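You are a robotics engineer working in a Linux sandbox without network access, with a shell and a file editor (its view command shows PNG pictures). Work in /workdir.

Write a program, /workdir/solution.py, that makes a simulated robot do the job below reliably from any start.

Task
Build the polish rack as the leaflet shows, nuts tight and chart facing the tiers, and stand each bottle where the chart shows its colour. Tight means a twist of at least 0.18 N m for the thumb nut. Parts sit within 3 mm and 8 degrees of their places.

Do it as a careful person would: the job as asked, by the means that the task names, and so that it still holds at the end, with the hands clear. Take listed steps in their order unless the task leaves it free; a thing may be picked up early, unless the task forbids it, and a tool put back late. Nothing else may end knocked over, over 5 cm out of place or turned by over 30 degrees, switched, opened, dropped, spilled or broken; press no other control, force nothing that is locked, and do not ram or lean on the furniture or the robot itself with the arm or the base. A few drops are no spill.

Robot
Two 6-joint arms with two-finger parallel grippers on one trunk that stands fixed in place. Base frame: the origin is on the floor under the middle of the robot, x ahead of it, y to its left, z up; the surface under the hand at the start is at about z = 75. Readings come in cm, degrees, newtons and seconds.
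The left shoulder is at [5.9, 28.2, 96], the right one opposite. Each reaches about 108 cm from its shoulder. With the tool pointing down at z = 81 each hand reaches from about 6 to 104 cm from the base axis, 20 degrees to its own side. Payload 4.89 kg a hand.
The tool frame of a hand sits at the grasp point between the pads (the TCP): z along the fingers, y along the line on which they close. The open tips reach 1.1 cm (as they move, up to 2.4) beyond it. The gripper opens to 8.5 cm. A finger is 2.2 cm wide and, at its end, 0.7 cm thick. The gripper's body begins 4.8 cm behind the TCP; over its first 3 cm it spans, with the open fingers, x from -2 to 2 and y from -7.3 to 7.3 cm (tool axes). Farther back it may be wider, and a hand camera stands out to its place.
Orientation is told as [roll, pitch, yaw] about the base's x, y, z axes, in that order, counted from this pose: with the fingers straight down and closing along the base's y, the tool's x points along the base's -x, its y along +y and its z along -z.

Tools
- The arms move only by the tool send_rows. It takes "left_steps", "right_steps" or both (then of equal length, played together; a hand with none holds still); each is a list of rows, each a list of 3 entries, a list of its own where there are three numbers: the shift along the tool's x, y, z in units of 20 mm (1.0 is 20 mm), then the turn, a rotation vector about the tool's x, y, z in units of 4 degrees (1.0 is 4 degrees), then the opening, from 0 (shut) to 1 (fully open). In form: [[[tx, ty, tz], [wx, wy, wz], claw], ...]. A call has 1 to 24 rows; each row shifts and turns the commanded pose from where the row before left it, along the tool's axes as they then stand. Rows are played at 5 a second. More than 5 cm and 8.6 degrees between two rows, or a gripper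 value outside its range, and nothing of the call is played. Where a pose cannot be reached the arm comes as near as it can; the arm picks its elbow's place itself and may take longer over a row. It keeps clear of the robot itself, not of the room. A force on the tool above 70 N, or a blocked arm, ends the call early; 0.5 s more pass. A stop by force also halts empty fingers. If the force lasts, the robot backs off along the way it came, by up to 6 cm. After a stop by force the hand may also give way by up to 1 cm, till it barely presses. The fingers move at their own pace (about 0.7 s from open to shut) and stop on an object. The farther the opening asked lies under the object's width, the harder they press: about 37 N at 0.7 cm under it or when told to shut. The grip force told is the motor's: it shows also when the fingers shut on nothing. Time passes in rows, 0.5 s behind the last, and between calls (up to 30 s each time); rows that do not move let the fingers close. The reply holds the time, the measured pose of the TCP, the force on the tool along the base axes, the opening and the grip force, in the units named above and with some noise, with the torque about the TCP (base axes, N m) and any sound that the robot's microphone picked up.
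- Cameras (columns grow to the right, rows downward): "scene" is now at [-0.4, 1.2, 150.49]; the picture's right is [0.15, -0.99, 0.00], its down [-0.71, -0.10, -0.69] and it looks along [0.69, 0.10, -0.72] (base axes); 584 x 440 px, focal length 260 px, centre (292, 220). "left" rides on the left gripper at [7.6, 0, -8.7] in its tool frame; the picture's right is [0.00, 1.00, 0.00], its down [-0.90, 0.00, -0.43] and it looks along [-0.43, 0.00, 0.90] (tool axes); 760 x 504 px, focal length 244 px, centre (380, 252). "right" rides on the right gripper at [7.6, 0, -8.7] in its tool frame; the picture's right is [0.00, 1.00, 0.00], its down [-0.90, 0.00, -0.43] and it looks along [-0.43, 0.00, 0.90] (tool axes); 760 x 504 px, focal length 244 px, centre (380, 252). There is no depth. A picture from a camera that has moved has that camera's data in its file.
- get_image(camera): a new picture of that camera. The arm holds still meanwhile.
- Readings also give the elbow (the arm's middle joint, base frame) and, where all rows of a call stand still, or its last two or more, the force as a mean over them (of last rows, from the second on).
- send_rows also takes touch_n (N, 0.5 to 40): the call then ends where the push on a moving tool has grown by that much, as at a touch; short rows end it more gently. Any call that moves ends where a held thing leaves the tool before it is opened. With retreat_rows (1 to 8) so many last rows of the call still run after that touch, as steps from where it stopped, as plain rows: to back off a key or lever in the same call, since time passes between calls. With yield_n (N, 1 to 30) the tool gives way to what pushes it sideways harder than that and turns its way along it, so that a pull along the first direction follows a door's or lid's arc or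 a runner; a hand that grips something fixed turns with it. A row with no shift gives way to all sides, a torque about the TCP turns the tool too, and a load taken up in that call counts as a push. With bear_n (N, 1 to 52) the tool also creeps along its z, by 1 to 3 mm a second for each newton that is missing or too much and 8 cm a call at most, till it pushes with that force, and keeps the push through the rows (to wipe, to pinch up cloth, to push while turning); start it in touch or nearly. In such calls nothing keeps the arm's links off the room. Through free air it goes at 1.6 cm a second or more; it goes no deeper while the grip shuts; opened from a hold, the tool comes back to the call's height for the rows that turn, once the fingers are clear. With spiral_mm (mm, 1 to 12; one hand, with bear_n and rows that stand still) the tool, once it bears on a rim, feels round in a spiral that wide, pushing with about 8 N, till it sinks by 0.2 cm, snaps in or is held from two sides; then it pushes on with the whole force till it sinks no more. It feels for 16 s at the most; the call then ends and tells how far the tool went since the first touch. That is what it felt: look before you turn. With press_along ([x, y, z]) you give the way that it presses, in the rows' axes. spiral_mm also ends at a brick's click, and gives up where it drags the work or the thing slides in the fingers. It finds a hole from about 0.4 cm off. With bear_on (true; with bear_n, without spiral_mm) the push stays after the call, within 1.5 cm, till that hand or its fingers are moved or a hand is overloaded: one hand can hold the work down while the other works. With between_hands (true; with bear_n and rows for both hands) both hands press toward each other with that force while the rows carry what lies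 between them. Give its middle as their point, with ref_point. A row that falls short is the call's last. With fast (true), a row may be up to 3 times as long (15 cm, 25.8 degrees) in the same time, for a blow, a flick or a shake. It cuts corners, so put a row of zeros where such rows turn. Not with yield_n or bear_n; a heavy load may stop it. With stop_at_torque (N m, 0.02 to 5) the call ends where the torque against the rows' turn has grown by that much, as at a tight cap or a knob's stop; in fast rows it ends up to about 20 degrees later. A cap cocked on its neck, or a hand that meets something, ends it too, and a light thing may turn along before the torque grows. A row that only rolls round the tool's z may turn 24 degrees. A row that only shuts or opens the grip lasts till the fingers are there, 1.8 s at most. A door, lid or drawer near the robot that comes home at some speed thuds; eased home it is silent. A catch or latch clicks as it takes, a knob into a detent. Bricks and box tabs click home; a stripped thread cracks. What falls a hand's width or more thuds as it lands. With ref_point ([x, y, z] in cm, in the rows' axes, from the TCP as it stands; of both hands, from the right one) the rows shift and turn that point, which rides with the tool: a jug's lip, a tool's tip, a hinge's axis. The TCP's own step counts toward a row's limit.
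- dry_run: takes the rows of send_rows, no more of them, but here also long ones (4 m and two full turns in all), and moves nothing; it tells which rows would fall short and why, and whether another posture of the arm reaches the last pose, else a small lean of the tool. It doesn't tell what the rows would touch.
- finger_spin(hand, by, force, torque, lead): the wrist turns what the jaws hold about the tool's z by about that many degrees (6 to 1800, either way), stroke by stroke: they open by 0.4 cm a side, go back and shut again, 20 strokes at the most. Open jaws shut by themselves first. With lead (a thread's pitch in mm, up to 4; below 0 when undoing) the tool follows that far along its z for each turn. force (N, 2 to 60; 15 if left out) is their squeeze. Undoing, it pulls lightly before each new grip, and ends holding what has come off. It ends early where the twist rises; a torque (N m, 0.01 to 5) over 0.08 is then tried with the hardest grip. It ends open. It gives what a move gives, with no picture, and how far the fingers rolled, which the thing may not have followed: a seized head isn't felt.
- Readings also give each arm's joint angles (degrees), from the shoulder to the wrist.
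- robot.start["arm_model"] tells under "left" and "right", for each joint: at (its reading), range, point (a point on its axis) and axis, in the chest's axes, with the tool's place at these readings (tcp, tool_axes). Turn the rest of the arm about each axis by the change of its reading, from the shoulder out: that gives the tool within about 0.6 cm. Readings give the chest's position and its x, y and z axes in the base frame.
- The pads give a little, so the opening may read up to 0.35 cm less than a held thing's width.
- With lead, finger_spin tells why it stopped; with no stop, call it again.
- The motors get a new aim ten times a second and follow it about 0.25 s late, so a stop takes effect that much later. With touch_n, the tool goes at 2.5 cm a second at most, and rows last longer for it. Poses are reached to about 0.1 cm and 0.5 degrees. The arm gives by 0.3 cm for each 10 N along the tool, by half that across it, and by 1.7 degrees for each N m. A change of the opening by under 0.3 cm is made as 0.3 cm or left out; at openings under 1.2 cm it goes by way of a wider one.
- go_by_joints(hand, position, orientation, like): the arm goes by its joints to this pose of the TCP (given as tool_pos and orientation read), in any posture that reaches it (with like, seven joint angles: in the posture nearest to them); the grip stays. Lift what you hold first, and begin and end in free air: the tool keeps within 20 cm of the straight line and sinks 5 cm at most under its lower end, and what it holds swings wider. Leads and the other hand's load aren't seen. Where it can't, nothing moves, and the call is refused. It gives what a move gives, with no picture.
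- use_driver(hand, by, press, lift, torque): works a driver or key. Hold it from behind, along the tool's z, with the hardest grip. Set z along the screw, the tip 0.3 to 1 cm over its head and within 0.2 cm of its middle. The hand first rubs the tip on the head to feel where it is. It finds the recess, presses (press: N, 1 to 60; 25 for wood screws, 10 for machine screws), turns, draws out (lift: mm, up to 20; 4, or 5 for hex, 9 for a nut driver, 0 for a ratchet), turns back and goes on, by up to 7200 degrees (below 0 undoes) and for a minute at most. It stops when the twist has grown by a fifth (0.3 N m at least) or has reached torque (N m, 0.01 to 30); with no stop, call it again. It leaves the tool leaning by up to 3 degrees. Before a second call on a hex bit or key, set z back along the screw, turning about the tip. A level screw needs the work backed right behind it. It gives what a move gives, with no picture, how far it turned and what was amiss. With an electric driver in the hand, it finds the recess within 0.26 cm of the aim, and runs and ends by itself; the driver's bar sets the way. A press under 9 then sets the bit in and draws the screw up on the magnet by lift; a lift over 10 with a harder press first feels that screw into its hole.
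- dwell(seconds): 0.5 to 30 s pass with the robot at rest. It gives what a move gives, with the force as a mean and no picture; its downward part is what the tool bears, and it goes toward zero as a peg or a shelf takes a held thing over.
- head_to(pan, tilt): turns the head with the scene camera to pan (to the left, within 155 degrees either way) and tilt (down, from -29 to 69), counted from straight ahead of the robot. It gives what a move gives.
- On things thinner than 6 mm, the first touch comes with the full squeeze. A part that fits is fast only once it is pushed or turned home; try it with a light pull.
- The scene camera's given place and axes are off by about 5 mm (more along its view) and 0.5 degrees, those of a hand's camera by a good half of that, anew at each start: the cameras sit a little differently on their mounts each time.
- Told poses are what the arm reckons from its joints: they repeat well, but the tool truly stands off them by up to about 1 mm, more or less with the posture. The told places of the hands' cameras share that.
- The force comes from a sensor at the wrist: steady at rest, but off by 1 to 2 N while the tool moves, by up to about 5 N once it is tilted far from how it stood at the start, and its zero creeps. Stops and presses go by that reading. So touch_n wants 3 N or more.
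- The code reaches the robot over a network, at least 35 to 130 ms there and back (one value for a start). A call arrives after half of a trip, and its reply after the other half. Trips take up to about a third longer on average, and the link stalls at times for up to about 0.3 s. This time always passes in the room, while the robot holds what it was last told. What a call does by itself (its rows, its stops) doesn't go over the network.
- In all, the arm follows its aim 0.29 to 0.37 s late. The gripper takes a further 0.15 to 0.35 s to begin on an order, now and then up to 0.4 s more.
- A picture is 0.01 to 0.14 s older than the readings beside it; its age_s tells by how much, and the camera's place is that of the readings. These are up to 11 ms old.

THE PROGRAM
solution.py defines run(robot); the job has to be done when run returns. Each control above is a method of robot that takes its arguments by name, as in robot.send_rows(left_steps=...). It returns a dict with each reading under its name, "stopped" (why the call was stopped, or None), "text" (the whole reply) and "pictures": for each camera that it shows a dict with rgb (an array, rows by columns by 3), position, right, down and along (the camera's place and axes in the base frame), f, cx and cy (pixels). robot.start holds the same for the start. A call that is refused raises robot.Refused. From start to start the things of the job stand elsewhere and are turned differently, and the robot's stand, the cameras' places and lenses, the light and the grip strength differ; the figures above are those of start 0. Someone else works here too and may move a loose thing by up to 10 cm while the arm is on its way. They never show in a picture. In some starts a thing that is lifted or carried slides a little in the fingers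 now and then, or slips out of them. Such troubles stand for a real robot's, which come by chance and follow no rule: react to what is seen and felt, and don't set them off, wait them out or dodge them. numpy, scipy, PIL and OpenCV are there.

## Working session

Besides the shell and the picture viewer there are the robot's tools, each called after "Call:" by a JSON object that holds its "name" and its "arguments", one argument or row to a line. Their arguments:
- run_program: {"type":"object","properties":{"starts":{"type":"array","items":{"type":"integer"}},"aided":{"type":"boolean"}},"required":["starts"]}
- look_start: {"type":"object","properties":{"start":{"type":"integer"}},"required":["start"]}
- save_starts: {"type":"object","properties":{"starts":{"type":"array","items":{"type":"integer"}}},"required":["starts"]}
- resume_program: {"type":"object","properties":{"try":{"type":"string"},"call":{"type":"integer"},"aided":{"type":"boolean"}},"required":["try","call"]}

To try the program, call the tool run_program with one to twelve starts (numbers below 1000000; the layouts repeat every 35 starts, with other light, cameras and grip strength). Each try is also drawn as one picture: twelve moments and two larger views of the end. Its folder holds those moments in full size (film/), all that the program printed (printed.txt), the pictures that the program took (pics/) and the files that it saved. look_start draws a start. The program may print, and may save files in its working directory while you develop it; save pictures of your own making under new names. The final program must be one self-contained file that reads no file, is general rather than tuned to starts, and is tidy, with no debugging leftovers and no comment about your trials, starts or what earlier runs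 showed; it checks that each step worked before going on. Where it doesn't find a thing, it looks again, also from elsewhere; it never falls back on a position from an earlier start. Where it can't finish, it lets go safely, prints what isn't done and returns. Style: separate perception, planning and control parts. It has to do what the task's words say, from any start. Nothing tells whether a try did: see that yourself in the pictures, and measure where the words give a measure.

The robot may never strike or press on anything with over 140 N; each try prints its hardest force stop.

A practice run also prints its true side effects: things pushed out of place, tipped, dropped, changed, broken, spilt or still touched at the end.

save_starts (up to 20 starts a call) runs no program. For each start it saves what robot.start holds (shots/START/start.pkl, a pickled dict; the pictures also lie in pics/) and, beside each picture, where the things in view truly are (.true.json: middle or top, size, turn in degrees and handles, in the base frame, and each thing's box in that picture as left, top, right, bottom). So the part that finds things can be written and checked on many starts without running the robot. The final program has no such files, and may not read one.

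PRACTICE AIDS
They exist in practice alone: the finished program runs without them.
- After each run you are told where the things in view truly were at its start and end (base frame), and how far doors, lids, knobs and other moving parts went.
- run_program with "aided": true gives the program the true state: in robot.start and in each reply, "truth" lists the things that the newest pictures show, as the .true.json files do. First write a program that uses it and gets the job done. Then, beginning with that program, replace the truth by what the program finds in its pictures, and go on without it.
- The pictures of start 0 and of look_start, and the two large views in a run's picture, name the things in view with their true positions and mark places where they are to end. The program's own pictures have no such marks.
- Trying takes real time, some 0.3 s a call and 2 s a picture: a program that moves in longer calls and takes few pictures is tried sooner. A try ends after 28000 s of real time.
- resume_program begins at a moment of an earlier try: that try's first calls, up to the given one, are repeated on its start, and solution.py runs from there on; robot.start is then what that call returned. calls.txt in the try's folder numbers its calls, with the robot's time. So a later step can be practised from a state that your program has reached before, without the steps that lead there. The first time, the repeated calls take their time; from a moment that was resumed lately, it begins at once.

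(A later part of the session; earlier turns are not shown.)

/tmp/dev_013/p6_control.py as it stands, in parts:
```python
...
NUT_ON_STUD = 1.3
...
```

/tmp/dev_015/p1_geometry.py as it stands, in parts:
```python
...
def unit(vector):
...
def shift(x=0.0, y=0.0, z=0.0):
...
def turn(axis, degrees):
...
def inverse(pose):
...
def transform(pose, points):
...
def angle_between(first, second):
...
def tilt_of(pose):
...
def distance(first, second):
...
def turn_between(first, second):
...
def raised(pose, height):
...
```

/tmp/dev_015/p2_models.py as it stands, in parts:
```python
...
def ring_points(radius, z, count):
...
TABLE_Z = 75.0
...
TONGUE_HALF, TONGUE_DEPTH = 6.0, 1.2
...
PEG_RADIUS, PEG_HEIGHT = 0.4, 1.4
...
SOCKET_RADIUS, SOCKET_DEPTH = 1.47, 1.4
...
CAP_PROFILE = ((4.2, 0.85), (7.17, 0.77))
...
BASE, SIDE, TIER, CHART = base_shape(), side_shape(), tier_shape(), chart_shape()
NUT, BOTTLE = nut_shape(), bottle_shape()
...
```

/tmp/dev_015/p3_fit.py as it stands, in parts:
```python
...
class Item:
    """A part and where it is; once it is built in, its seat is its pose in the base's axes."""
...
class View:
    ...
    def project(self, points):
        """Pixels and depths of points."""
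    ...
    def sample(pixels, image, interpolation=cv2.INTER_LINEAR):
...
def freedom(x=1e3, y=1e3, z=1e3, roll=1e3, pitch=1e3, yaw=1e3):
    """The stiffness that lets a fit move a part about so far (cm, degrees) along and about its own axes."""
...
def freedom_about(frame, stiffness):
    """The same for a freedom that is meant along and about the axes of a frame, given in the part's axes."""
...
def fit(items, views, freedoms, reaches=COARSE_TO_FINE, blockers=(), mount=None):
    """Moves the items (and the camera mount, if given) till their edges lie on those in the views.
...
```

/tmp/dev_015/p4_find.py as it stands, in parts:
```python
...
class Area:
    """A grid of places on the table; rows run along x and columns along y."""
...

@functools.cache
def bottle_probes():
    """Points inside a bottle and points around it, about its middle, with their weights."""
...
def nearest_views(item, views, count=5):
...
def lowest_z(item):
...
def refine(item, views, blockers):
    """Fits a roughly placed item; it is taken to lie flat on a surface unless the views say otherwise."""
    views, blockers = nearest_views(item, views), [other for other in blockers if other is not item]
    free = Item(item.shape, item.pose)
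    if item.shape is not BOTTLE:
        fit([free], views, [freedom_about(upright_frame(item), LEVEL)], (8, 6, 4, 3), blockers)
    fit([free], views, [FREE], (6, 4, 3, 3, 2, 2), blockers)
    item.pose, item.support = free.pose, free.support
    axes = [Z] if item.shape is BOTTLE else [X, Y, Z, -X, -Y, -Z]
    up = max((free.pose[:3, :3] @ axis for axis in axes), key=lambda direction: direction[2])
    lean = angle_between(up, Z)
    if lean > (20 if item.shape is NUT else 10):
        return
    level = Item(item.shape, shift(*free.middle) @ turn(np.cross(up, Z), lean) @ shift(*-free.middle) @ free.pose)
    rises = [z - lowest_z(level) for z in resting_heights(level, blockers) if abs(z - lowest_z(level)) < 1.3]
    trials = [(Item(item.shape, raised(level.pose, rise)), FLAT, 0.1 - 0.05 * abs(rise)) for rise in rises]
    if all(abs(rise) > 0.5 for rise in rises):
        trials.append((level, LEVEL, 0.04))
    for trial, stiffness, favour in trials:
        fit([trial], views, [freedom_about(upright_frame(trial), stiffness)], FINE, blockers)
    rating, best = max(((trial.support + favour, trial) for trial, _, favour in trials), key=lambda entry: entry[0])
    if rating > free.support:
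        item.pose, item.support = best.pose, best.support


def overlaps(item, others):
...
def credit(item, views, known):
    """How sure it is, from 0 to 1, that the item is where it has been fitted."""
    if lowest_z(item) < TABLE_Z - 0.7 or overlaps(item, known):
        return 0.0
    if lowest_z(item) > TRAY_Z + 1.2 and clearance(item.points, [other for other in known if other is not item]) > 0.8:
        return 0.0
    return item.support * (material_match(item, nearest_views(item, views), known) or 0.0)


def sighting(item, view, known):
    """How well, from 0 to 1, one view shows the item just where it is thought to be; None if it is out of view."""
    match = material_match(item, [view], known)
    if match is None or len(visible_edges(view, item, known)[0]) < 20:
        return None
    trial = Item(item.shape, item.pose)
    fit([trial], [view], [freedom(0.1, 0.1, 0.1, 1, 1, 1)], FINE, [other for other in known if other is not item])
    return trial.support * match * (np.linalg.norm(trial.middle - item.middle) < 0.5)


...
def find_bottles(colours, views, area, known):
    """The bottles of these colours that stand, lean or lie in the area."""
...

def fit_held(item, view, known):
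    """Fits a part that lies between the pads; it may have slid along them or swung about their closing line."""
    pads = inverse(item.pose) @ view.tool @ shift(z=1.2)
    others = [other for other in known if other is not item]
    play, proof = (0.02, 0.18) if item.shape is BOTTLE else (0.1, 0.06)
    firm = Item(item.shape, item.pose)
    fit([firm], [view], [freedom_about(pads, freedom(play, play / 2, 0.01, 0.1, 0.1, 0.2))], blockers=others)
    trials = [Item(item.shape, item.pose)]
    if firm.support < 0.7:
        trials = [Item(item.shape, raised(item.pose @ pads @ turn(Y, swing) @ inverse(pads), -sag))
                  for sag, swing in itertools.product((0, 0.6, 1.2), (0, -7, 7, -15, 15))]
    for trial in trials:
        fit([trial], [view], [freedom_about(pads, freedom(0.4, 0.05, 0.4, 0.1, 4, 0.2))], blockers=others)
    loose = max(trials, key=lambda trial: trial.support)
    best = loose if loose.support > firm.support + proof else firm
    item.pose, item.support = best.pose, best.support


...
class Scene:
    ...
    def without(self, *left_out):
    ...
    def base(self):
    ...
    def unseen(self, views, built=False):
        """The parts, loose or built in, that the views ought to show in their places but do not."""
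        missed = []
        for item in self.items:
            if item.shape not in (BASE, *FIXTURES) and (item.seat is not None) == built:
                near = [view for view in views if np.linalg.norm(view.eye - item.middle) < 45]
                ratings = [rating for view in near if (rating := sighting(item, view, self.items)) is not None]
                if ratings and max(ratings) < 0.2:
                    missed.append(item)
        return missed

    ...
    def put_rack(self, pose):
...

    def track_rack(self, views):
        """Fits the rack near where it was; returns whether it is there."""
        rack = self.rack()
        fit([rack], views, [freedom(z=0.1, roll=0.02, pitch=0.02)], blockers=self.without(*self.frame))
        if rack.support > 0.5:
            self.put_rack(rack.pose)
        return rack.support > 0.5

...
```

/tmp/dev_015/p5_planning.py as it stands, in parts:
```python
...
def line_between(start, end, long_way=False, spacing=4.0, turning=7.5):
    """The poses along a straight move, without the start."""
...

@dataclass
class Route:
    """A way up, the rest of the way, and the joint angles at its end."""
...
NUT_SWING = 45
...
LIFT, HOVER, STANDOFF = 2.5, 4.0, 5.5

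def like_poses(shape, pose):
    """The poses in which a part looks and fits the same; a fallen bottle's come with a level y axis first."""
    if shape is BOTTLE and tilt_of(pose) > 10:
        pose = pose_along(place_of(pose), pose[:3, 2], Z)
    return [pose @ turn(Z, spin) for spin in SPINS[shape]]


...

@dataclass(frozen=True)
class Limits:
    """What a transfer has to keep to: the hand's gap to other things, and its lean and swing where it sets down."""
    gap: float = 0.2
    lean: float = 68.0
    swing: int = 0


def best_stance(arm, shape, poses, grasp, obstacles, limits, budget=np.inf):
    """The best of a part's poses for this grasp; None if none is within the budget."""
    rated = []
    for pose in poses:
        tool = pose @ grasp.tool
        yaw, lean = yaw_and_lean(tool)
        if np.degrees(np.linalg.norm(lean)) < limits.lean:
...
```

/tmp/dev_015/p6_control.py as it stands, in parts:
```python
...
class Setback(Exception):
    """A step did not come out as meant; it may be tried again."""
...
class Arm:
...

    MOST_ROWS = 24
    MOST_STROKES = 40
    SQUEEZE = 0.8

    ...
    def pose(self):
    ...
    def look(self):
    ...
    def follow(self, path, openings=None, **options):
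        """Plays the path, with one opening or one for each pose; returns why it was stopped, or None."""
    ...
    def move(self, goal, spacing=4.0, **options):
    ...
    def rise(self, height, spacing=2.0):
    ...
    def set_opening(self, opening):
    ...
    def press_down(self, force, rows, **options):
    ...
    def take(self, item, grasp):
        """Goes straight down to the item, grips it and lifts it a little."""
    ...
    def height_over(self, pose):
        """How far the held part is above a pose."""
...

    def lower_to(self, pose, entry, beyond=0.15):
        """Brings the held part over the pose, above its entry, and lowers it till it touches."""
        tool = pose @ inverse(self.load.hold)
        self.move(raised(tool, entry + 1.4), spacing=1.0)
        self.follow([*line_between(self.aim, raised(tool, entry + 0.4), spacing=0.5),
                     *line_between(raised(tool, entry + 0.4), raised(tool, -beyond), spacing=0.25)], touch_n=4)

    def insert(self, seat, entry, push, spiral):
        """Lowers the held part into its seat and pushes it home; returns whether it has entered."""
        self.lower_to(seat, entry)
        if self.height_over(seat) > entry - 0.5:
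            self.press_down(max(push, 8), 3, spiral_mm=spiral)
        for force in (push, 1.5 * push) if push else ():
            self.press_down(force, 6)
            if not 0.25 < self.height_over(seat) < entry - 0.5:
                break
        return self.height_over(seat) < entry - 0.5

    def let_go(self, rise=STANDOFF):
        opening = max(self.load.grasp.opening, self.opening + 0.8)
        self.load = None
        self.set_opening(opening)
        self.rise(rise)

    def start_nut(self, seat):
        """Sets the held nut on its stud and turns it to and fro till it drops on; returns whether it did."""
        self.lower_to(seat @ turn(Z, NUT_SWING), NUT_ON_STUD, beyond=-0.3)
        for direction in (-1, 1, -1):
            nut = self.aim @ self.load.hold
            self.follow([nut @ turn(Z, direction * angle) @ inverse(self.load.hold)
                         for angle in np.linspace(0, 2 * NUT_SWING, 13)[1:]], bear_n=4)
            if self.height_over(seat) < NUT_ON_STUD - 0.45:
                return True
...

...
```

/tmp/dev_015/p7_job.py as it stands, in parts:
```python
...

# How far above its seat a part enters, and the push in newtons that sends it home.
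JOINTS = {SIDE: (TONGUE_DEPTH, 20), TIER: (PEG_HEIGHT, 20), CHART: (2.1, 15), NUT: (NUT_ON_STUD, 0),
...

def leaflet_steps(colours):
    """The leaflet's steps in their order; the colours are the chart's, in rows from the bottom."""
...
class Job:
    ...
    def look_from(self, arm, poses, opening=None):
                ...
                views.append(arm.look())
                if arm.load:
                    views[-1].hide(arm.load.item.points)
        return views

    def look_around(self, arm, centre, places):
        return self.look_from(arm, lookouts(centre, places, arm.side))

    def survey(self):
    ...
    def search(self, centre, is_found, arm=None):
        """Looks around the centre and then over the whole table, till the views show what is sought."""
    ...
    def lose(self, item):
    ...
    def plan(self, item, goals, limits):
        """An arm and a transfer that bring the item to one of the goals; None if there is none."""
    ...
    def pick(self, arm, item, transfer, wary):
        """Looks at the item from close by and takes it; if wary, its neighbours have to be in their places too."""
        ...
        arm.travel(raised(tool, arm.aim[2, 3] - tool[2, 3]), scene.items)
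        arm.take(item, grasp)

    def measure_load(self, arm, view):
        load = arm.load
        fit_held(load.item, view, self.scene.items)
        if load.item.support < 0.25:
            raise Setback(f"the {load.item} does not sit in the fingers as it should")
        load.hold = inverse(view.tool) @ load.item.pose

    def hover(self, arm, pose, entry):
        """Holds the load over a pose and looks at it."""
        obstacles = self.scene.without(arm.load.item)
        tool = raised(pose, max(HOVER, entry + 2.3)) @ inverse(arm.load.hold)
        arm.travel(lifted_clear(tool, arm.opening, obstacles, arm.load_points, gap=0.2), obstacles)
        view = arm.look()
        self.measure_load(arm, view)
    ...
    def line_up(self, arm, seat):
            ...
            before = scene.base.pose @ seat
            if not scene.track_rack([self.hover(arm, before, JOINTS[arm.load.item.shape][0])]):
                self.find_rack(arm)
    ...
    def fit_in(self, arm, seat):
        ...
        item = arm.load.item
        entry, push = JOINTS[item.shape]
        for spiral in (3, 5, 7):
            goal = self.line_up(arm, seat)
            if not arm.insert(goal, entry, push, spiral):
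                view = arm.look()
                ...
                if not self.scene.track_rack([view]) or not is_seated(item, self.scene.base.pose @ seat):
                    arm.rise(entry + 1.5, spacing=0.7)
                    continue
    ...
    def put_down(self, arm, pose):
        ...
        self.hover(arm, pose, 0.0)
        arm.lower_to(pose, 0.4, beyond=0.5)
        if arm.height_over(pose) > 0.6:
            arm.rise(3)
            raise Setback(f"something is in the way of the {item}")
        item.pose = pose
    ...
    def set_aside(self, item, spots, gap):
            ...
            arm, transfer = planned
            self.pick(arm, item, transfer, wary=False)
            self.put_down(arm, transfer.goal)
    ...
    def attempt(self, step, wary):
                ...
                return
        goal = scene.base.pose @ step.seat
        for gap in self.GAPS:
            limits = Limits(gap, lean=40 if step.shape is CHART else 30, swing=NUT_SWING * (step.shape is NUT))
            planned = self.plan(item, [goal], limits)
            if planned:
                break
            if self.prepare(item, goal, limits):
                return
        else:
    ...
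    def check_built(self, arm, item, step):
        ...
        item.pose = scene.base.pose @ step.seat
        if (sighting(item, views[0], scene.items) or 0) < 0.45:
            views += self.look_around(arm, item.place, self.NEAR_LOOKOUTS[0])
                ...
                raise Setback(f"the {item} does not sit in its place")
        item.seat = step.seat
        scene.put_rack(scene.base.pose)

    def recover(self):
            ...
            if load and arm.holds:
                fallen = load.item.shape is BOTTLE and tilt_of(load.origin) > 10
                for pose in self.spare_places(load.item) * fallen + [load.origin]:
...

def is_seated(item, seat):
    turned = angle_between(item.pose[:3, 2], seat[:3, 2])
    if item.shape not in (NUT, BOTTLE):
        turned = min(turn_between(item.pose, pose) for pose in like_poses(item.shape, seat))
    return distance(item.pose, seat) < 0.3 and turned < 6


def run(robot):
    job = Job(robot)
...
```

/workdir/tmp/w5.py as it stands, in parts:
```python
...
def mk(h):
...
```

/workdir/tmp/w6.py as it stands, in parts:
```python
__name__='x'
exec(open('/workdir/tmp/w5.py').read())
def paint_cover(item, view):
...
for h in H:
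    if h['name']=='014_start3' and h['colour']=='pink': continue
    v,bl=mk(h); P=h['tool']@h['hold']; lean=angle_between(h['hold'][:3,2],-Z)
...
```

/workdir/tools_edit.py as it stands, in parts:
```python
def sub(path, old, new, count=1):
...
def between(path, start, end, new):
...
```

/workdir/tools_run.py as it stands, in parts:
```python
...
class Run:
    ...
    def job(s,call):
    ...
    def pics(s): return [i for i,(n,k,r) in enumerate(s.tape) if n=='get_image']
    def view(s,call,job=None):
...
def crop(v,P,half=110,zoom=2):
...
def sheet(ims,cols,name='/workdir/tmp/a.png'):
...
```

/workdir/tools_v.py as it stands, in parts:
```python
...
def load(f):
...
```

```bash
cd /workdir && cat > tmp/w7.py <<'E'
__name__='x'
exec(open('/workdir/tmp/w5.py').read())
def end_contrast(item, view):
    rim = ring_points(1.0, 0, 40); top,r=CAP_PROFILE[-1]
    pts=transform(item.pose, rim*r+top*Z)
    px=view.project(pts)[0]; mid=view.project(transform(item.pose,[top*Z]))[0]
    n=unit(px-mid)
    ok=(view.sample(px+2*n,view.open,cv2.INTER_NEAREST)>0)&(view.sample(px-2*n,view.open,cv2.INTER_NEAREST)>0)
    img=view.blur
    d=np.linalg.norm(view.sample(px+1.5*n,img)-view.sample(px-1.5*n,img),axis=1)
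    inner=view.sample(mid+0.7*(px-mid),img); 
    spread=np.linalg.norm(inner-np.median(inner,axis=0),axis=1).mean()
    return (np.sqrt(np.minimum(d,1))*ok).sum()/max(ok.sum(),16), spread
o=[]
for h in H:
    if h['name']=='014_start3' and h['colour']=='pink': continue
    v,bl=mk(h); P=h['tool']@h['hold']; lean=angle_between(h['hold'][:3,2],-Z); v.blur=cv2.GaussianBlur(v.log_rgb,None,0.6)
    if lean>30: continue
    e=h['loc']-transform(h['hold'],(0,0,3.6)); sags=np.arange(-0.4,2.9,0.05)
    S=np.array([end_contrast(Item(BOTTLE,raised(P,-s),h['colour']),v) for s in sags]); sc=S[:,0]-S[:,1]
    k=sc.argmax(); far=np.abs(sags-sags[k])>0.4
    o.append(f"{h['name'][4:].replace('start','')}:{h['c']} {h['colour'][:3]} l{lean:.0f} e{e[2]:.1f} {sags[k]:.2f} {sc[k]*100:.0f}/{sc[far].max()*100:.0f}")
for i in range(0,len(o),4): print(' | '.join(o[i:i+4]))
E
python3 tmp/w7.py
```

```text
67:332 bla l12 e0.0 -0.05 76/28 | 67:347 pin l12 e0.1 -0.05 56/24 | 67:362 pur l12 e-0.0 -0.00 65/15 | 67:377 blu l12 e0.0 -0.15 62/23
67:406 tea l0 e0.1 0.05 71/25 | 67:436 tea l25 e0.1 0.15 32/25 | 67:450 tea l0 e-0.0 -0.05 70/23 | 67:480 tea l25 e0.4 0.70 15/10
67:494 tea l0 e-0.0 0.05 70/24 | 67:509 gre l0 e0.0 -0.05 52/26 | 67:603 yel l12 e0.1 -0.00 53/18 | 67:618 ora l0 e-0.0 -0.00 71/25
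67:633 red l0 e-0.0 -0.05 73/22 | 36:304 bla l12 e0.0 -0.05 59/19 | 36:320 pin l12 e-0.0 0.95 14/13 | 36:337 pur l12 e0.0 0.05 23/15
36:385 pur l25 e0.0 -0.05 87/27 | 36:401 pur l0 e0.1 -0.00 47/8 | 36:453 blu l12 e0.0 -0.15 38/19 | 36:468 tea l0 e-0.0 -0.05 63/11
36:483 gre l0 e-0.0 0.05 62/14 | 36:513 yel l12 e0.0 -0.05 29/13 | 36:528 ora l0 e0.0 0.10 60/21 | 36:543 red l0 e0.0 0.05 62/25
64:377 bla l0 e-0.1 0.05 73/25 | 64:393 pin l12 e0.2 -0.00 18/16 | 64:409 pur l0 e-0.0 0.10 66/18 | 64:424 blu l12 e-0.0 -0.25 50/31
64:453 tea l0 e-0.0 -0.10 51/14 | 64:468 gre l0 e0.2 0.10 52/21 | 64:497 gre l25 e0.0 -0.15 87/32 | 64:513 gre l0 e0.0 -0.10 63/29
64:543 yel l12 e0.0 -0.15 44/27 | 64:586 ora l0 e-0.0 0.05 59/-3 | 64:601 red l0 e2.4 2.25 77/42 | 38:317 bla l0 e0.0 -0.10 70/-20
38:333 pin l12 e0.0 -0.10 22/18 | 38:364 pur l25 e-0.1 -0.20 79/35 | 38:379 blu l12 e-0.0 -0.15 49/27 | 38:394 tea l0 e-0.0 -0.00 64/15
38:409 gre l0 e-0.0 -0.00 60/21 | 38:424 yel l12 e0.1 -0.00 38/15 | 38:441 ora l0 e-0.0 -0.10 64/9 | 38:457 red l0 e-0.0 -0.05 66/7
4:402 bla l12 e0.1 -0.05 46/20 | 4:418 pin l12 e0.1 -0.10 45/16 | 4:434 pur l12 e-0.0 -0.15 44/20 | 4:451 blu l12 e0.1 -0.20 50/23
4:467 tea l0 e-0.0 -0.00 30/17 | 4:483 gre l0 e0.1 -0.15 48/22 | 4:499 yel l12 e-0.0 -0.25 42/28 | 4:515 ora l0 e-0.0 -0.15 36/16
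4:531 red l0 e0.0 -0.10 30/13 | 32:332 pin l12 e0.3 0.25 42/20 | 32:348 pur l12 e-0.0 -0.00 58/16 | 32:365 blu l12 e-0.0 -0.00 59/19
32:428 tea l0 e-0.0 -0.05 45/5 | 32:445 gre l0 e-0.0 -0.00 65/20 | 32:461 yel l12 e0.1 -0.05 46/13 | 32:477 ora l0 e-0.1 -0.15 67/12
32:493 red l0 e-0.1 -0.05 65/18 | 3:311 bla l0 e-0.0 0.10 73/14 | 3:482 blu l12 e0.0 -0.10 48/23 | 3:498 tea l0 e0.0 -0.00 56/24
3:514 gre l0 e0.0 -0.05 67/27 | 3:530 yel l12 e-0.1 -0.10 23/15 | 3:546 ora l0 e0.0 -0.05 64/6 | 3:562 red l0 e-0.0 -0.05 61/7
```

```bash
cd /workdir && for r in runs/015_start* runs/014_start*; do echo $r; awk '/===== black/{exit} /measure_load|=====/{print}' $r/log.txt | sed 's/.*===== \(.*\)/\n\1:/; s/.*slip //; s/ F\[.*\] o/ o/' | tr -d '\n' | sed 's/, /,/g; s/\([0-9]\)\(right\|left\|bottom\|middle\|top\|chart\|[a-z]* bottle\)/\1 | \2/g' | cut -c1-900; echo; done; grep -h "sound\|thud\|click" -o <(python3 - <<'E'
import pickle,glob
for f in sorted(glob.glob('/workdir/runs/015*/tape.pkl')):
    for n,k,r in pickle.load(open(f,'rb')):
        if isinstance(r,dict): print(r.get('text',''))
E
) | sort | uniq -c
```

```text
runs/015_start36
right side:[0.02,-0.01,0.04,-0.06,-0.03,0.03] s=0.82 o1.67 right side:[-0.0,0.06,-0.0,0.02,-0.09,-0.11] s=0.93 o1.20 left side:[-0.03,0.04,-0.01,0.01,0.01,-0.08] s=0.83 o1.20 bottom tier:[0.0,-0.07,-0.03,0.01,0.0,0.18] s=0.88 o4.20 middle tier:[0.01,-0.04,0.06,0.09,0.0,-0.05] s=0.96 o4.20 top tier:[0.02,0.03,0.15,0.26,0.01,-0.0] s=0.94 o4.20 chart:[-0.07,0.03,-0.01,0.04,0.0,-0.06] s=0.76 o0.61 left nut:[0.01,-0.01,-0.06,-0.0,0.0,-0.0] s=0.94 o2.68 right nut:[0.06,-0.0,-0.02,-0.0,0.1,-0.0] s=0.97 o2.68 

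runs/015_start38
right side:[0.14,-0.04,0.03,-0.01,1.68,0.01] s=0.94 o1.63 right side:[-0.04,-0.0,-0.04,0.03,0.01,-0.14] s=0.90 o1.22 left side:[-0.01,-0.01,-0.1,0.02,-0.29,-0.1] s=0.88 o1.22 bottom tier:[0.04,-0.0,-0.1,-0.21,0.0,0.1] s=0.96 o4.19 middle tier:[0.04,0.09,0.11,-0.16,0.01,-0.15] s=0.87 o4.19 top tier:[0.01,0.09,0.01,0.37,0.0,-0.08] s=0.88 o4.19 chart:[-0.06,-0.04,0.04,0.11,-0.04,0.01] s=0.77 o0.61 left nut:[-0.19,-0.04,0.16,0.0,1.88,0.0] s=0.95 o2.69 right nut:[0.06,-0.03,-0.07,-0.0,-0.09,-0.0] s=0.97 o2.69 

runs/015_start64
right side:[-0.08,0.03,-0.52,-0.01,0.93,0.02] s=0.86 o1.20 left side:[0.1,0.01,-0.06,-0.02,0.1,0.07] s=0.89 o1.20 bottom tier:[-0.06,-0.02,0.02,-0.08,0.0,0.18] s=0.96 o4.20 middle tier:[-0.06,-0.04,-0.56,0.07,-0.0,0.05] s=0.95 o4.20 top tier:[-0.03,0.0,0.06,0.0,0.01,-0.26] s=0.94 o4.20 chart:[-0.02,-0.0,0.08,-0.08,-0.05,0.07] s=0.80 o0.60 left nut:[-0.02,0.05,-0.03,0.0,0.11,-0.0] s=0.92 o2.59 right nut:[0.01,0.04,0.05,0.0,2.28,0.0] s=1.00 o2.69 

runs/015_start67
right side:[0.01,-0.03,0.03,0.04,0.01,-0.23] s=0.89 o1.20 left side:[0.03,-0.03,-0.06,0.03,0.11,-0.14] s=0.90 o1.20 bottom tier:[0.09,-0.05,-0.06,0.1,0.0,0.05] s=0.96 o4.20 middle tier:[-0.01,-0.04,-0.11,-0.1,-0.01,0.11] s=0.95 o4.20 top tier:[0.06,-0.14,-0.05,-0.1,0.0,-0.02] s=0.96 o4.20 chart:[0.03,-0.11,0.08,-0.08,0.0,0.07] s=0.81 o0.59 left nut:[-0.02,0.02,-0.02,-0.0,-0.2,-0.0] s=0.93 o2.69 right nut:[-0.06,0.03,-0.01,0.0,0.2,0.0] s=0.99 o2.69 

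runs/014_start1
right side:[-0.04,0.0,0.04,-0.0,-0.06,-0.0] s=0.74 o1.68 right side:[-0.1,-0.06,-0.04,0.01,0.11,-0.03] s=0.79 o1.20 left side:[-0.06,-0.05,-0.01,0.04,0.21,-0.19] s=0.77 o1.20 bottom tier:bottom tier:bottom tier:bottom tier:bottom tier:bottom tier:bottom tier:bottom tier:

runs/014_start3
right side:[0.01,0.0,0.07,-0.0,0.04,0.0] s=0.47 o1.67 right side:[-0.02,-0.06,-0.1,0.02,0.21,-0.08] s=0.81 o1.21 left side:[-0.03,-0.02,-0.08,0.04,0.01,-0.22] s=0.85 o1.21 bottom tier:[0.01,-0.07,-0.01,-0.35,-0.0,-0.06] s=0.98 o4.19 middle tier:[0.05,-0.01,-0.02,-0.04,0.0,0.01] s=0.98 o4.19 top tier:[0.07,0.09,0.09,0.11,0.01,-0.05] s=0.81 o4.19 chart:[-0.02,-0.01,0.03,0.01,0.03,-0.0] s=0.79 o0.59 left nut:[-0.02,-0.02,-0.01,-0.0,0.01,-0.0] s=0.94 o2.67 right nut:[0.02,-0.05,-0.06,-0.0,-0.09,-0.0] s=0.94 o2.67 

runs/014_start32
right side:[-0.01,0.01,0.04,-0.01,-0.09,0.0] s=0.77 o1.21 left side:[-0.08,0.02,-0.25,0.01,0.91,-0.04] s=0.80 o1.21 bottom tier:[-0.07,0.01,0.11,-0.11,-0.0,-0.04] s=0.94 o4.20 middle tier:[0.0,-0.11,-0.02,-0.01,0.0,-0.1] s=0.95 o4.20 top tier:[-0.06,-0.09,-0.03,-0.03,0.0,0.09] s=0.93 o4.20 chart:[-0.04,-0.07,0.02,-0.09,0.02,0.03] s=0.82 o0.59 left nut:[-0.02,-0.01,0.01,-0.0,0.1,-0.0] s=0.96 o2.68 left nut:[0.0,0.06,0.0,0.0,-0.1,0.0] s=0.92 o2.68 right nut:[-0.01,0.0,0.0,0.0,0.2,0.0] s=0.96 o2.68 

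runs/014_start4
right side:[-0.04,-0.02,-0.03,-0.0,-0.01,0.03] s=0.87 o1.20 left side:[0.02,0.02,0.06,0.02,0.1,-0.08] s=0.87 o1.20 bottom tier:[-0.05,-0.01,-0.06,0.04,0.0,-0.21] s=0.96 o4.20 middle tier:[-0.06,-0.11,-0.02,-0.11,0.0,0.01] s=0.96 o4.20 top tier:[-0.05,0.05,-0.02,0.18,-0.0,0.18] s=0.95 o4.20 chart:[0.01,0.02,0.42,1.75,0.15,-0.03] s=0.79 o0.61 left nut:[-0.02,-0.09,0.04,0.0,0.11,0.0] s=0.94 o2.60 left nut:[-0.02,0.06,0.06,0.0,0.1,-0.0] s=0.92 o2.60 right nut:[0.06,-0.02,0.01,0.0,0.0,0.0] s=0.97 o2.69 
```

```bash
cd /workdir && python3 - <<'E'
import pickle,glob,re
for f in sorted(glob.glob('/workdir/runs/01[345]*/tape.pkl')):
    T=pickle.load(open(f,'rb')); keys=set()
    for c,(n,k,r) in enumerate(T):
        if isinstance(r,dict):
            keys|=set(r)
            for l in r.get('text','').split('\n'):
                if re.search('sound|thud|click|left the|leaves|heard',l): print(f[14:26],c,l[:160])
print(sorted(keys))
T=pickle.load(open('/workdir/runs/015_start64/tape.pkl','rb'))
for c in range(596,602):
    n,k,r=T[c]; print(c,n,len(k.get('right_steps',[])),r.get('time'),r.get('right_tool_pos'),r.get('right_gripper_width'),r.get('right_grip_force'),r.get('stopped'))
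E
grep -n "!!\|lose" runs/015_start36/log.txt runs/015_start64/log.txt | cut -c1-200
```

```text
015_start67/ 515 heard: crash
['arm_model', 'chest axes', 'chest position', 'head pan, tilt', 'heard', "left joints allow a turn about the tool's z of", 'left_elbow', 'left_ft_force', 'left_ft_torque', 'left_grip_force', 'left_gripper_width', 'left_joint angles', 'left_mean force', 'left_orientation', 'left_tool_pos', 'pictures', "right joints allow a turn about the tool's z of", 'right_elbow', 'right_ft_force', 'right_ft_torque', 'right_grip_force', 'right_gripper_width', 'right_joint angles', 'right_mean force', 'right_orientation', 'right_tool_pos', 'stopped', 'stopped in row 10 (left hand)', 'stopped in row 10 (right hand)', 'stopped in row 11 (right hand)', 'stopped in row 3 (right hand)', 'stopped in row 7 (right hand)', 'stopped in row 8 (left hand)', 'stopped in row 8 (right hand)', 'stopped in row 9 (left hand)', 'taken', 'text', 'the right tool went since the first touch', 'time', 'truth']
596 send_rows 1 1178.8 [51.41, -23.7, 88.25] 3.12 0.1 None
597 send_rows 6 1181.7 [51.4, -23.74, 82.74] 3.12 0.1 None
598 send_rows 1 1182.9 [51.41, -23.74, 82.75] 1.73 16.4 None
599 send_rows 4 1184.4 [51.37, -23.76, 85.23] 1.56 14.5 None
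600 send_rows 20 1189.2 [46.49, -0.58, 89.52] 1.56 14.7 None
601 get_image 0 None None None None None
runs/015_start36/log.txt:191:[363 841s] >lose bottle purple [54.19, 9.47, 85.42] [0.0, -0.0, 87.74] s=0.41
runs/015_start36/log.txt:192:[363 841s] !!attempt the purple bottle has not stayed in its place
runs/015_start36/log.txt:231:[427 964s] !!take the fingers met something on their way to the blue bottle
runs/015_start64/log.txt:209:[480 966s] >lose bottle green [46.25, 3.96, 81.94] [-0.0, 0.0, 93.41] s=0.31
runs/015_start64/log.txt:210:[480 966s] !!attempt the green bottle has not stayed in its place
```

```bash
cd /workdir && python3 - <<'E'
import pickle,glob,re
for f in sorted(glob.glob('/workdir/runs/01[345]*/tape.pkl')):
    T=pickle.load(open(f,'rb')); o=[]
    for l in open(f.replace('tape.pkl','log.txt')):
        m=re.match(r'\[(\d+) .* take F',l)
        if m:
            c=int(m.group(1)); s='left' if 'left_steps' in T[c][1] else 'right'
            o.append(f"{s[0]}{T[c][2][s+'_gripper_width']:.1f}:{T[c-1][2][s+'_grip_force']:.0f}/{T[c][2][s+'_grip_force']:.0f}")
    print(f[14:26],' '.join(o[:14]))
E
sed -n '/===== purple/,/===== teal/p' runs/015_start36/log.txt | cut -c1-175 | grep -v "track_rack\|follow STOP" | tail -52
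```

```text
013_start0/t l1.2:25/25 l1.2:24/24 l4.2:36/36 l4.2:36/36 l4.2:37/36 r0.6:35/35 r2.7:36/36 r2.6:36/36 r2.6:36/36 r2.6:36/36 r2.6:36/36 r2.6:36/36 r2.6:36/36 r2.6:37/36
013_start2/t l1.2:22/21 l1.2:17/17 l4.2:25/25 l4.2:24/25 l4.2:25/25 r0.6:24/25 r2.7:26/26
013_start4/t l1.2:18/18 l1.2:19/19 l4.2:22/22 l4.2:22/22 l4.2:22/22 r0.6:21/22 r2.6:22/23 r1.7:16/17 r1.7:17/18
013_start5/t l1.2:32/32 l1.2:28/29 l4.2:41/41 l4.2:41/41 l4.2:41/41 r0.6:40/40 r2.7:42/41 r2.6:41/41 r1.7:30/30 r1.7:34/34 r1.7:34/33 r1.7:34/33 r1.7:34/35 r1.7:34/34
[363 841s] >recover .
[363 841s] >attempt ===== purple bottle
[363 841s] >search [54.2  9.5 89. ]
[369 849s]  find_lacking False lacking [('bottle', 1)] 
[375 862s]  find_lacking True lacking [] 
[375 862s]  search True cpu3
[375 862s]  plan bottle purple [54.35, 11.12, 86.91] [67.77, -2.43, -1.62] s=0.82 ASIDE left c=0.3 w=1.6 ['yaw -93 lean 43 gap 1.9', 'yaw 0 lean 25 gap 2.0'] 
[379 871s]  confirm True bottle purple [54.28, 11.15, 86.91] [-0.6, 67.85, -92.61] s=0.71 moved [-0.01, -0.07, -0.03, -0.6, 0.06, 0.0] 
[383 878s]  take F[3.0, -1.5, -1.3] M[0.23, 0.36, 0.25] o1.67 
[385 883s]  measure_load slip [0.04, -0.0, -0.01, -0.02, -0.06, 0.01] s=0.72 F[-0.2, 0.8, -0.8] M[-0.12, -0.02, -0.04] o1.67 
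[387 887s]  lower_to h=0.01 F[0.6, 0.5, 0.6] M[-0.11, 0.01, -0.01] o1.67 
[389 889s] >attempt ===== purple bottle
[389 889s]  plan bottle purple [68.64, -17.83, 75.9] [0.0, 0.0, 0.0] s=0.72 right c=0.1 w=1.6 ['yaw 0 lean 0 gap 2.0', 'yaw -92 lean 0 gap 0.9'] 
[394 900s]  confirm True bottle purple [68.64, -17.81, 75.9] [-0.0, -0.0, -0.0] s=0.74 moved [0.0, 0.02, -0.0, -0.0, -0.0, -0.0] 
[398 908s]  take F[0.5, -0.1, -1.8] M[0.01, 0.07, 0.01] o1.73 
[401 915s]  measure_load slip [-0.02, 0.0, -0.01, 0.01, -0.1, 0.0] s=0.79 F[0.2, -0.2, -1.1] M[0.01, 0.03, 0.03] o1.73 
[403 920s]  lower_to h=0.08 F[0.4, -0.2, 0.1] M[0.01, 0.1, 0.03] o1.73 
[403 920s]  insert True off [0.03, -0.03, 0.08, 0.05, 0.17, 0.02] 
[406 922s]  sighting purple bottle 0.74 
[406 922s] >attempt ===== blue bottle
[406 922s]  plan blue bottle NO PLAN gap Limits(gap=0.2, lean=30, swing=0) goals 1 
[406 922s]  plan blue bottle NO PLAN gap Limits(gap=0.2, lean=68.0, swing=0) goals 8 
[406 922s]  plan bottle blue [47.21, -25.08, 76.49] [-94.12, -59.19, 70.12] s=0.80 ASIDE right c=1.5 w=1.6 ['yaw -23 lean 2 gap 2.0', 'yaw -0 lean 0 gap 2.0'] 
[406 922s]  plan bottle blue [47.21, -25.08, 76.49] [-94.12, -59.19, 70.12] s=0.80 right c=1.5 w=1.6 ['yaw -23 lean 2 gap 2.0', 'yaw -0 lean 0 gap 2.0'] 
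[410 930s]  confirm True bottle blue [47.26, -25.12, 76.5] [-179.92, -86.88, 156.6] s=0.90 moved [0.02, -0.01, -0.07, 0.1, -1.01, -0.0] 
[410 930s]  sighting orange bottle 0.33 
[414 938s]  take F[0.5, -0.8, -1.2] M[0.08, 0.08, 0.0] o1.73 
[416 941s]  measure_load slip [-0.35, -0.05, -0.02, 0.02, 3.19, 0.0] s=0.89 F[0.3, -0.2, -0.7] M[0.01, 0.07, 0.03] o1.73 
[418 946s]  lower_to h=-0.11 F[0.1, -0.5, 0.7] M[0.06, -0.01, 0.03] o1.73 
[420 948s] >attempt ===== blue bottle
[420 948s]  plan bottle blue [61.74, -32.83, 77.3] [-0.0, -90.0, 0.0] s=0.89 left c=1.3 w=2.8 ['yaw 180 lean 65 gap 2.0', 'yaw 73 lean 25 gap 0.5'] 
[424 960s]  confirm True bottle blue [61.78, -32.74, 77.5] [179.6, 89.32, 0.4] s=0.84 moved [-0.2, -0.09, -0.05, -0.8, 0.68, -0.0] 
[424 960s]  sighting orange bottle 0.41 
[427 964s] !!take the fingers met something on their way to the blue bottle
[427 964s] >recover .
[427 964s] >attempt ===== blue bottle
[427 964s]  plan blue bottle NO PLAN gap Limits(gap=0.2, lean=30, swing=0) goals 1 
[427 964s]  plan bottle blue [61.78, -32.74, 77.5] [179.6, 89.32, 0.4] s=0.84 ASIDE right c=1.0 w=1.6 ['yaw 1 lean 31 gap 2.0', 'yaw -30 lean 60 gap 2.0'] 
[427 964s]  plan bottle blue [61.78, -32.74, 77.5] [179.6, 89.32, 0.4] s=0.84 right c=1.0 w=1.6 ['yaw 1 lean 31 gap 2.0', 'yaw -75 lean 60 gap 2.0'] 
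[433 978s]  confirm True bottle blue [61.83, -32.74, 77.48] [-179.89, -87.89, -179.12] s=0.85 moved [-0.02, 0.0, -0.04, 0.18, -1.43, -0.0] 
[437 986s]  take F[-1.6, -1.2, -0.4] M[0.1, -0.16, 0.1] o1.67 
[439 991s]  measure_load slip [-0.03, -0.01, -0.31, 0.01, -2.54, 0.0] s=1.00 F[-1.9, -1.3, -2.1] M[0.23, -0.07, -0.19] o1.67 
[441 995s]  lower_to h=-0.24 F[-2.0, -1.4, -0.8] M[0.32, -0.05, -0.2] o1.67 
[443 998s] >attempt ===== blue bottle
[443 998s]  plan bottle blue [68.64, -17.83, 75.9] [0.0, 0.0, -75.0] s=1.00 right c=0.0 w=1.6 ['yaw -0 lean 12 gap 2.0', 'yaw 88 lean 12 gap 1.5'] 
[447 1004s]  confirm True bottle blue [68.67, -17.72, 75.9] [-0.0, -0.0, 0.0] s=0.83 moved [0.03, 0.1, 0.0, -0.0, -0.0, 0.0] 
[451 1011s]  take F[-0.1, -0.4, -0.8] M[0.03, -0.03, 0.01] o1.73 
[453 1016s]  measure_load slip [0.04, 0.0, -0.02, 0.01, -0.11, -0.0] s=0.83 F[-0.1, -0.8, -0.2] M[0.09, 0.0, 0.05] o1.73 
[455 1020s]  lower_to h=-0.01 F[-0.4, -0.6, 0.5] M[0.08, -0.04, 0.04] o1.73 
[455 1020s]  insert True off [0.03, 0.0, -0.01, 0.06, -0.2, 0.16] 
[458 1023s]  sighting blue bottle 0.84 
[458 1023s] >attempt ===== teal bottleTraceback (most recent call last):
  File "<stdin>", line 8, in <module>
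KeyError: 'right_grip_force'
```

```bash
cd /workdir && grep "lose bottle green\|plan bottle green\|confirm True bottle green" runs/015_start67/log.txt | cut -c1-110 | sed -n '3,40p' | awk 'NR%3==1'; cat > tmp/w8.py <<'E'
exec(open('/workdir/tools_run.py').read())
R=Run('015_start67'); j=R.job(553); j.scene.items=[i for i in j.scene.items if i.colour!='green']
V=[R.view(c,j) for c in R.pics() if 519<c<=553]
for it in find_bottles(['green'],V,Area(j.scene.base.place,34,70),j.scene.items): print(it.place,it.support,credit(it,V,j.scene.items))
sheet([crop(v,it.middle,60,2) for v in nearest_views(it,V,4)],4)
E
python3 tmp/w8.py; grep -h "confirm" runs/01[45]*/log.txt | grep -o "confirm [A-Za-z]* [a-z]* .* s=[0-9.]*" | awk '{print $2,$3,$NF}' | sed 's/s=//' | sort -k1,2 -k3n | awk '{k=$1" "$2; n[k]++; if(n[k]<=4) s[k]=s[k]" "$3; last[k]=$3} END{for(k in n) print k,n[k],s[k],"..",last[k]}'
```

```text
[515 1126s]  plan bottle green [57.07, -32.14, 75.9] [0.0, -0.0, 0.0] s=0.55 right c=0.0 w=1.6 ['yaw 0 lean 12
[558 1189s]  plan bottle green [84.95, 49.4, 74.99] [-21.03, -27.29, 4.88] s=0.33 left c=0.3 w=1.6 ['yaw 145 l
[570 1212s] >lose bottle green [86.53, 50.76, 75.56] [-1.26, -44.33, 5.35] s=0.19
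[582 1227s]  plan bottle green [90.9, 59.68, 74.8] [0.58, -10.87, 1.96] s=0.38 left c=0.6 w=1.6 ['yaw 5 lean 2
[592 1243s] >lose bottle green [90.56, 58.95, 77.53] [1.27, 28.27, -110.68] s=0.28
[653 1345s]  plan bottle green [90.4, 59.33, 77.33] [30.34, -9.36, -1.69] s=0.42 left c=0.1 w=1.6 ['yaw 73 lea
[665 1365s] >lose bottle green [90.77, 58.33, 75.25] [0.52, -12.91, -46.57] s=0.17
[679 1389s]  plan bottle green [84.62, 49.88, 75.18] [-5.89, -29.63, 1.21] s=0.40 left c=0.1 w=1.6 ['yaw -11 l
[691 1408s] >lose bottle green [83.79, 50.98, 75.03] [-0.42, 18.7, -134.71] s=0.16
[701 1430s]  plan bottle green [90.33, 59.47, 76.92] [31.5, -5.6, -5.07] s=0.50 left c=0.4 w=1.6 ['yaw 76 lean
[720 1466s] >lose bottle green [90.16, 59.15, 76.45] [-1.03, 28.84, -103.62] s=0.36
[730 1481s]  plan bottle green [90.45, 58.76, 77.59] [25.12, -9.97, -2.34] s=0.47 left c=0.3 w=1.6 ['yaw -113 
[746 1509s] >lose bottle green [90.74, 59.8, 74.32] [5.1, -12.82, -1.03] s=0.17
[84.99378779 55.25679758 76.43658474] 0.3752711496746204 0.3189804772234273
True tier 29  0.93 0.95 0.96 0.96 .. 1.00
True nut 17  0.74 0.81 0.81 0.82 .. 0.90
True chart 7  0.81 0.88 0.88 0.90 .. 0.91
True side 16  0.84 0.86 0.87 0.88 .. 0.95
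True bottle 109  0.37 0.61 0.63 0.63 .. 0.94
False bottle 26  0.04 0.16 0.17 0.17 .. 0.42
```

View /workdir/tmp/a.png

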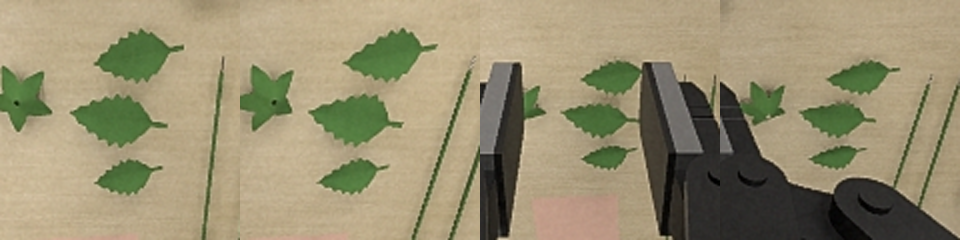

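```bash
cd /workdir
python3 - <<'E'
exec(open('tools_edit.py').read())
between('p4_find.py','def fit_held(item, view, known):','@functools.cache\ndef rack_shape','''def cap_contrast(pose, view):
    """How plainly the end of a bottle's cap shows as an even disc."""
    height, radius = CAP_PROFILE[-1]
    middle = view.project(transform(pose, height * Z))[0]
    spokes = view.project(transform(pose, ring_points(radius, height, 40)))[0] - middle
    inside, outside = (middle + spokes + offset * unit(spokes) for offset in (-1.8, 1.8))
    shown = view.sample([inside, outside], view.open, cv2.INTER_NEAREST).all(axis=0)
    contrast = np.linalg.norm(view.sample(outside, view.log_rgb) - view.sample(inside, view.log_rgb), axis=1)
    disc = view.sample(middle + 0.7 * spokes, view.log_rgb)
    unevenness = np.linalg.norm(disc - np.median(disc, axis=0), axis=1).mean()
    return np.sqrt(contrast[shown].clip(max=1)).sum() / max(shown.sum(), 16) - unevenness


def cap_sag(pose, view):
    """How far a held bottle, seen from above its cap, has sunk from the pose."""
    sags = np.arange(-1.5, 2.8, 0.05)
    slight = np.abs(sags) < 0.27
    best = np.argmax([cap_contrast(raised(pose, -sag), view) for sag in sags] + 0.12 * slight)
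    return 0.0 if slight[best] else sags[best]


def fit_held(item, view, known):
    """Fits a part that lies between the pads; it may have slid along them or swung about their closing line."""
    end_on = item.shape is BOTTLE and angle_between(item.pose[:3, 2], -view.tool[:3, 2]) < 30
    start = raised(item.pose, -cap_sag(item.pose, view)) if end_on else item.pose
    pads = inverse(start) @ view.tool @ shift(z=1.2)
    others = [other for other in known if other is not item]
    play, proof = (0.02, 0.18) if item.shape is BOTTLE else (0.1, 0.06)
    best = firm = Item(item.shape, start)
    fit([firm], [view], [freedom_about(pads, freedom(play, play / 2, 0.01, 0.1, 0.1, 0.2))], blockers=others)
    if not end_on:
        slides = itertools.product((0, 0.6, 1.2, 1.8, 2.4), (0, -7, 7, -15, 15)) if firm.support < 0.7 else [(0, 0)]
        for sag, swing in slides:
            trial = Item(item.shape, raised(start @ pads @ turn(Y, swing) @ inverse(pads), -sag))
            fit([trial], [view], [freedom_about(pads, freedom(0.4, 0.05, 0.4, 0.1, 4, 0.2))], blockers=others)
            if trial.support > max(best.support + 0.02 * sag, firm.support + proof):
                best = trial
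    item.pose, item.support = best.pose, best.support


''')
sub('p4_find.py',"if lowest_z(item) < TABLE_Z - 0.7 or overlaps(item, known):","if item.support < 0.45 or lowest_z(item) < TABLE_Z - 0.7 or overlaps(item, known):")
sub('p4_find.py','''def sighting(item, view, known):''','''def sighting(item, view, known, leeway=0.5):''')
sub('p4_find.py',"(np.linalg.norm(trial.middle - item.middle) < 0.5)","(np.linalg.norm(trial.middle - item.middle) < leeway)")
sub('p4_find.py','''    axes = [Z] if item.shape is BOTTLE else [X, Y, Z, -X, -Y, -Z]
    up = max((free.pose[:3, :3] @ axis for axis in axes), key=lambda direction: direction[2])
    lean = angle_between(up, Z)
    if lean > (20 if item.shape is NUT else 10):
        return
''','''    axes = free.pose[:3, :3].T
    if item.shape is BOTTLE:
        axes = np.array([axes[2], unit(Z - axes[2] * axes[2, 2])])
    up = max([*axes, *-axes], key=lambda direction: direction[2])
    lean = angle_between(up, Z)
    if lean > {NUT: 20, BOTTLE: 14}.get(item.shape, 10):
        return
''')
sub('p4_find.py','''if ratings and max(ratings) < 0.2:''','''if ratings and max(ratings) < (0.35 if built else 0.2):''')
sub('p6_control.py',"SQUEEZE = 0.8","SQUEEZE = 1.5")
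between('p6_control.py','    def lower_to(self, pose, entry, beyond=0.15):','    def start_nut','''    def lower_to(self, pose, entry, beyond=0.15):
        """Brings the held part over the pose, above its entry, and lowers it; returns whether it has touched."""
        tool = pose @ inverse(self.load.hold)
        above, near = raised(tool, entry + 2.0), raised(tool, entry + 0.4)
        self.move(above, spacing=1.0)
        path = line_between(self.aim, near, spacing=0.5) + line_between(near, raised(tool, -beyond), spacing=0.25)
        return bool(self.follow(path, touch_n=4))

    def insert(self, seat, joint, spiral):
        """Lowers the held part into its seat and pushes it home; returns whether it has entered."""
        self.lower_to(seat, joint.entry)
        if self.height_over(seat) > joint.entered:
            self.press_down(max(joint.push, 8), 3, spiral_mm=spiral)
        for force in (joint.push, 1.5 * joint.push) if joint.push else ():
            self.press_down(force, 6)
            if not 0.25 < self.height_over(seat) < joint.entered:
                break
        return self.height_over(seat) < joint.entered

    def let_go(self, rise=STANDOFF):
        opening = max(self.load.grasp.opening, self.opening + 0.8)
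        self.load = None
        self.set_opening(opening)
        self.rise(rise)

    def set_down(self, depth):
        """Lowers the held part till it rests on something, by so much at the most, and lets go."""
        self.move(raised(self.aim, -depth), spacing=0.3, touch_n=4)
        self.let_go()

''')
sub('p6_control.py','''@dataclass
class Load:''','''@dataclass(frozen=True)
class Joint:
    """The heights over its seat at which a part meets its partner and has surely entered, and the push (N) it needs."""
    entry: float
    entered: float
    push: float = 0.0


JOINTS = {SIDE: Joint(TONGUE_DEPTH, 0.7, 20), TIER: Joint(PEG_HEIGHT, 0.9, 20), CHART: Joint(2.1, 1.6, 15),
          NUT: Joint(NUT_ON_STUD, 0.85), BOTTLE: Joint(SOCKET_DEPTH, 0.4)}


@dataclass
class Load:''')
sub('p6_control.py',"if self.height_over(seat) < NUT_ON_STUD - 0.45:","if self.height_over(seat) < JOINTS[NUT].entered:")
between('p7_job.py','# How far above its seat a part enters','def leaflet_steps','''def is_seated(item, seat):
    turned = angle_between(item.pose[:3, 2], seat[:3, 2])
    if item.shape not in (NUT, BOTTLE):
        turned = min(turn_between(item.pose, pose) for pose in like_poses(item.shape, seat))
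    return distance(item.pose, seat) < 0.3 and turned < 6


''')
s=open('dev/p7_job.py').read(); a=s.rindex('def is_seated'); b=s.index('def run(robot)'); open('dev/p7_job.py','w').write(s[:a]+s[b:])
sub('p7_job.py',"JOINTS[arm.load.item.shape][0]","JOINTS[arm.load.item.shape].entry")
sub('p7_job.py',"entry, push = JOINTS[item.shape]","joint = JOINTS[item.shape]")
sub('p7_job.py',"arm.insert(goal, entry, push, spiral)","arm.insert(goal, joint, spiral)")
sub('p7_job.py',"arm.rise(entry + 1.5, spacing=0.7)","arm.rise(joint.entry + 1.5, spacing=0.7)")
sub('p7_job.py','''        arm.take(item, grasp)
''','''        arm.take(item, grasp)
        if wary:
            self.check_lift(arm)

    def check_lift(self, arm):
        """Looks whether the load has come up with the hand; if it has stayed behind, it is put back."""
        item = arm.load.item
        seen = Item(item.shape, item.pose)
        fit_held(seen, arm.look(), self.scene.without(item))
        if item.middle[2] - seen.middle[2] > 0.9:
            item.pose = arm.load.origin
            arm.load.item = seen
            arm.set_down(LIFT + 0.2)
            raise Setback(f"the {item} has slid in the fingers")
''')
sub('p7_job.py','''        arm.lower_to(pose, 0.4, beyond=0.5)
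        if arm.height_over(pose) > 0.6:
''','''        if not arm.lower_to(pose, 0.4, beyond=1.4) or arm.height_over(pose) > 0.7:
''')
sub('p7_job.py','''f"something is in the way of the {item}"''','''f"the {item} does not come to rest where it should"''')
sub('p7_job.py','''        goal = scene.base.pose @ step.seat
        for gap in self.GAPS:
            limits = Limits(gap, lean=40 if step.shape is CHART else 30, swing=NUT_SWING * (step.shape is NUT))
            planned = self.plan(item, [goal], limits)
''','''        goal = scene.base.pose @ step.seat
        if is_seated(item, goal):
            scene.build_in(item, step.seat)
            return
        for gap in self.GAPS:
            limits = Limits(gap, lean=40 if step.shape is CHART else 30, swing=NUT_SWING * (step.shape is NUT))
            planned = not is_fallen(item) and self.plan(item, [goal], limits)
''')
sub('p7_job.py','''        item.seat = step.seat
        scene.put_rack(scene.base.pose)
''','''        scene.build_in(item, step.seat)
''')
sub('p7_job.py',"(sighting(item, views[0], scene.items) or 0) < 0.45","(sighting(item, views[0], scene.items, leeway=0.27) or 0) < 0.45")
sub('p4_find.py','''    def track_rack(self, views):''','''    def build_in(self, item, seat):
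        item.seat, item.pose = seat, self.base.pose @ seat

    def track_rack(self, views):''')
sub('p7_job.py','''            if arm.load:
                self.lose(load.item)
                arm.let_go(rise=3)
''','''            if arm.load:
                self.lose(load.item)
                if arm.holds:
                    arm.set_down(lowest_z(load.item) - TABLE_Z)
                else:
                    arm.let_go(rise=3)
''')
sub('p7_job.py',"fallen = load.item.shape is BOTTLE and tilt_of(load.origin) > 10","fallen = is_fallen(Item(load.item.shape, load.origin))")
sub('p5_planning.py','''def like_poses(shape, pose):''','''def is_fallen(item):
    return item.shape is BOTTLE and tilt_of(item.pose) > 10


def like_poses(shape, pose):''')
sub('p5_planning.py',"    if shape is BOTTLE and tilt_of(pose) > 10:\n","    if is_fallen(Item(shape, pose)):\n")
sub('p7_job.py',"self.pick(arm, item, transfer, wary=False)","self.pick(arm, item, transfer)")
E
grep -n "wary" dev/p7_job.py
```

```text
183:    def pick(self, arm, item, transfer, wary):
184:        """Looks at the item from close by and takes it; if wary, its neighbours have to be in their places too."""
196:        moved = [other for other in scene.unseen(views) if wary and distance(other.pose, item.pose) < 20]
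205:        if wary:
350:    def attempt(self, step, wary):
377:        self.pick(arm, item, transfer, wary)
430:                self.attempt(step, wary=number < 2)
```

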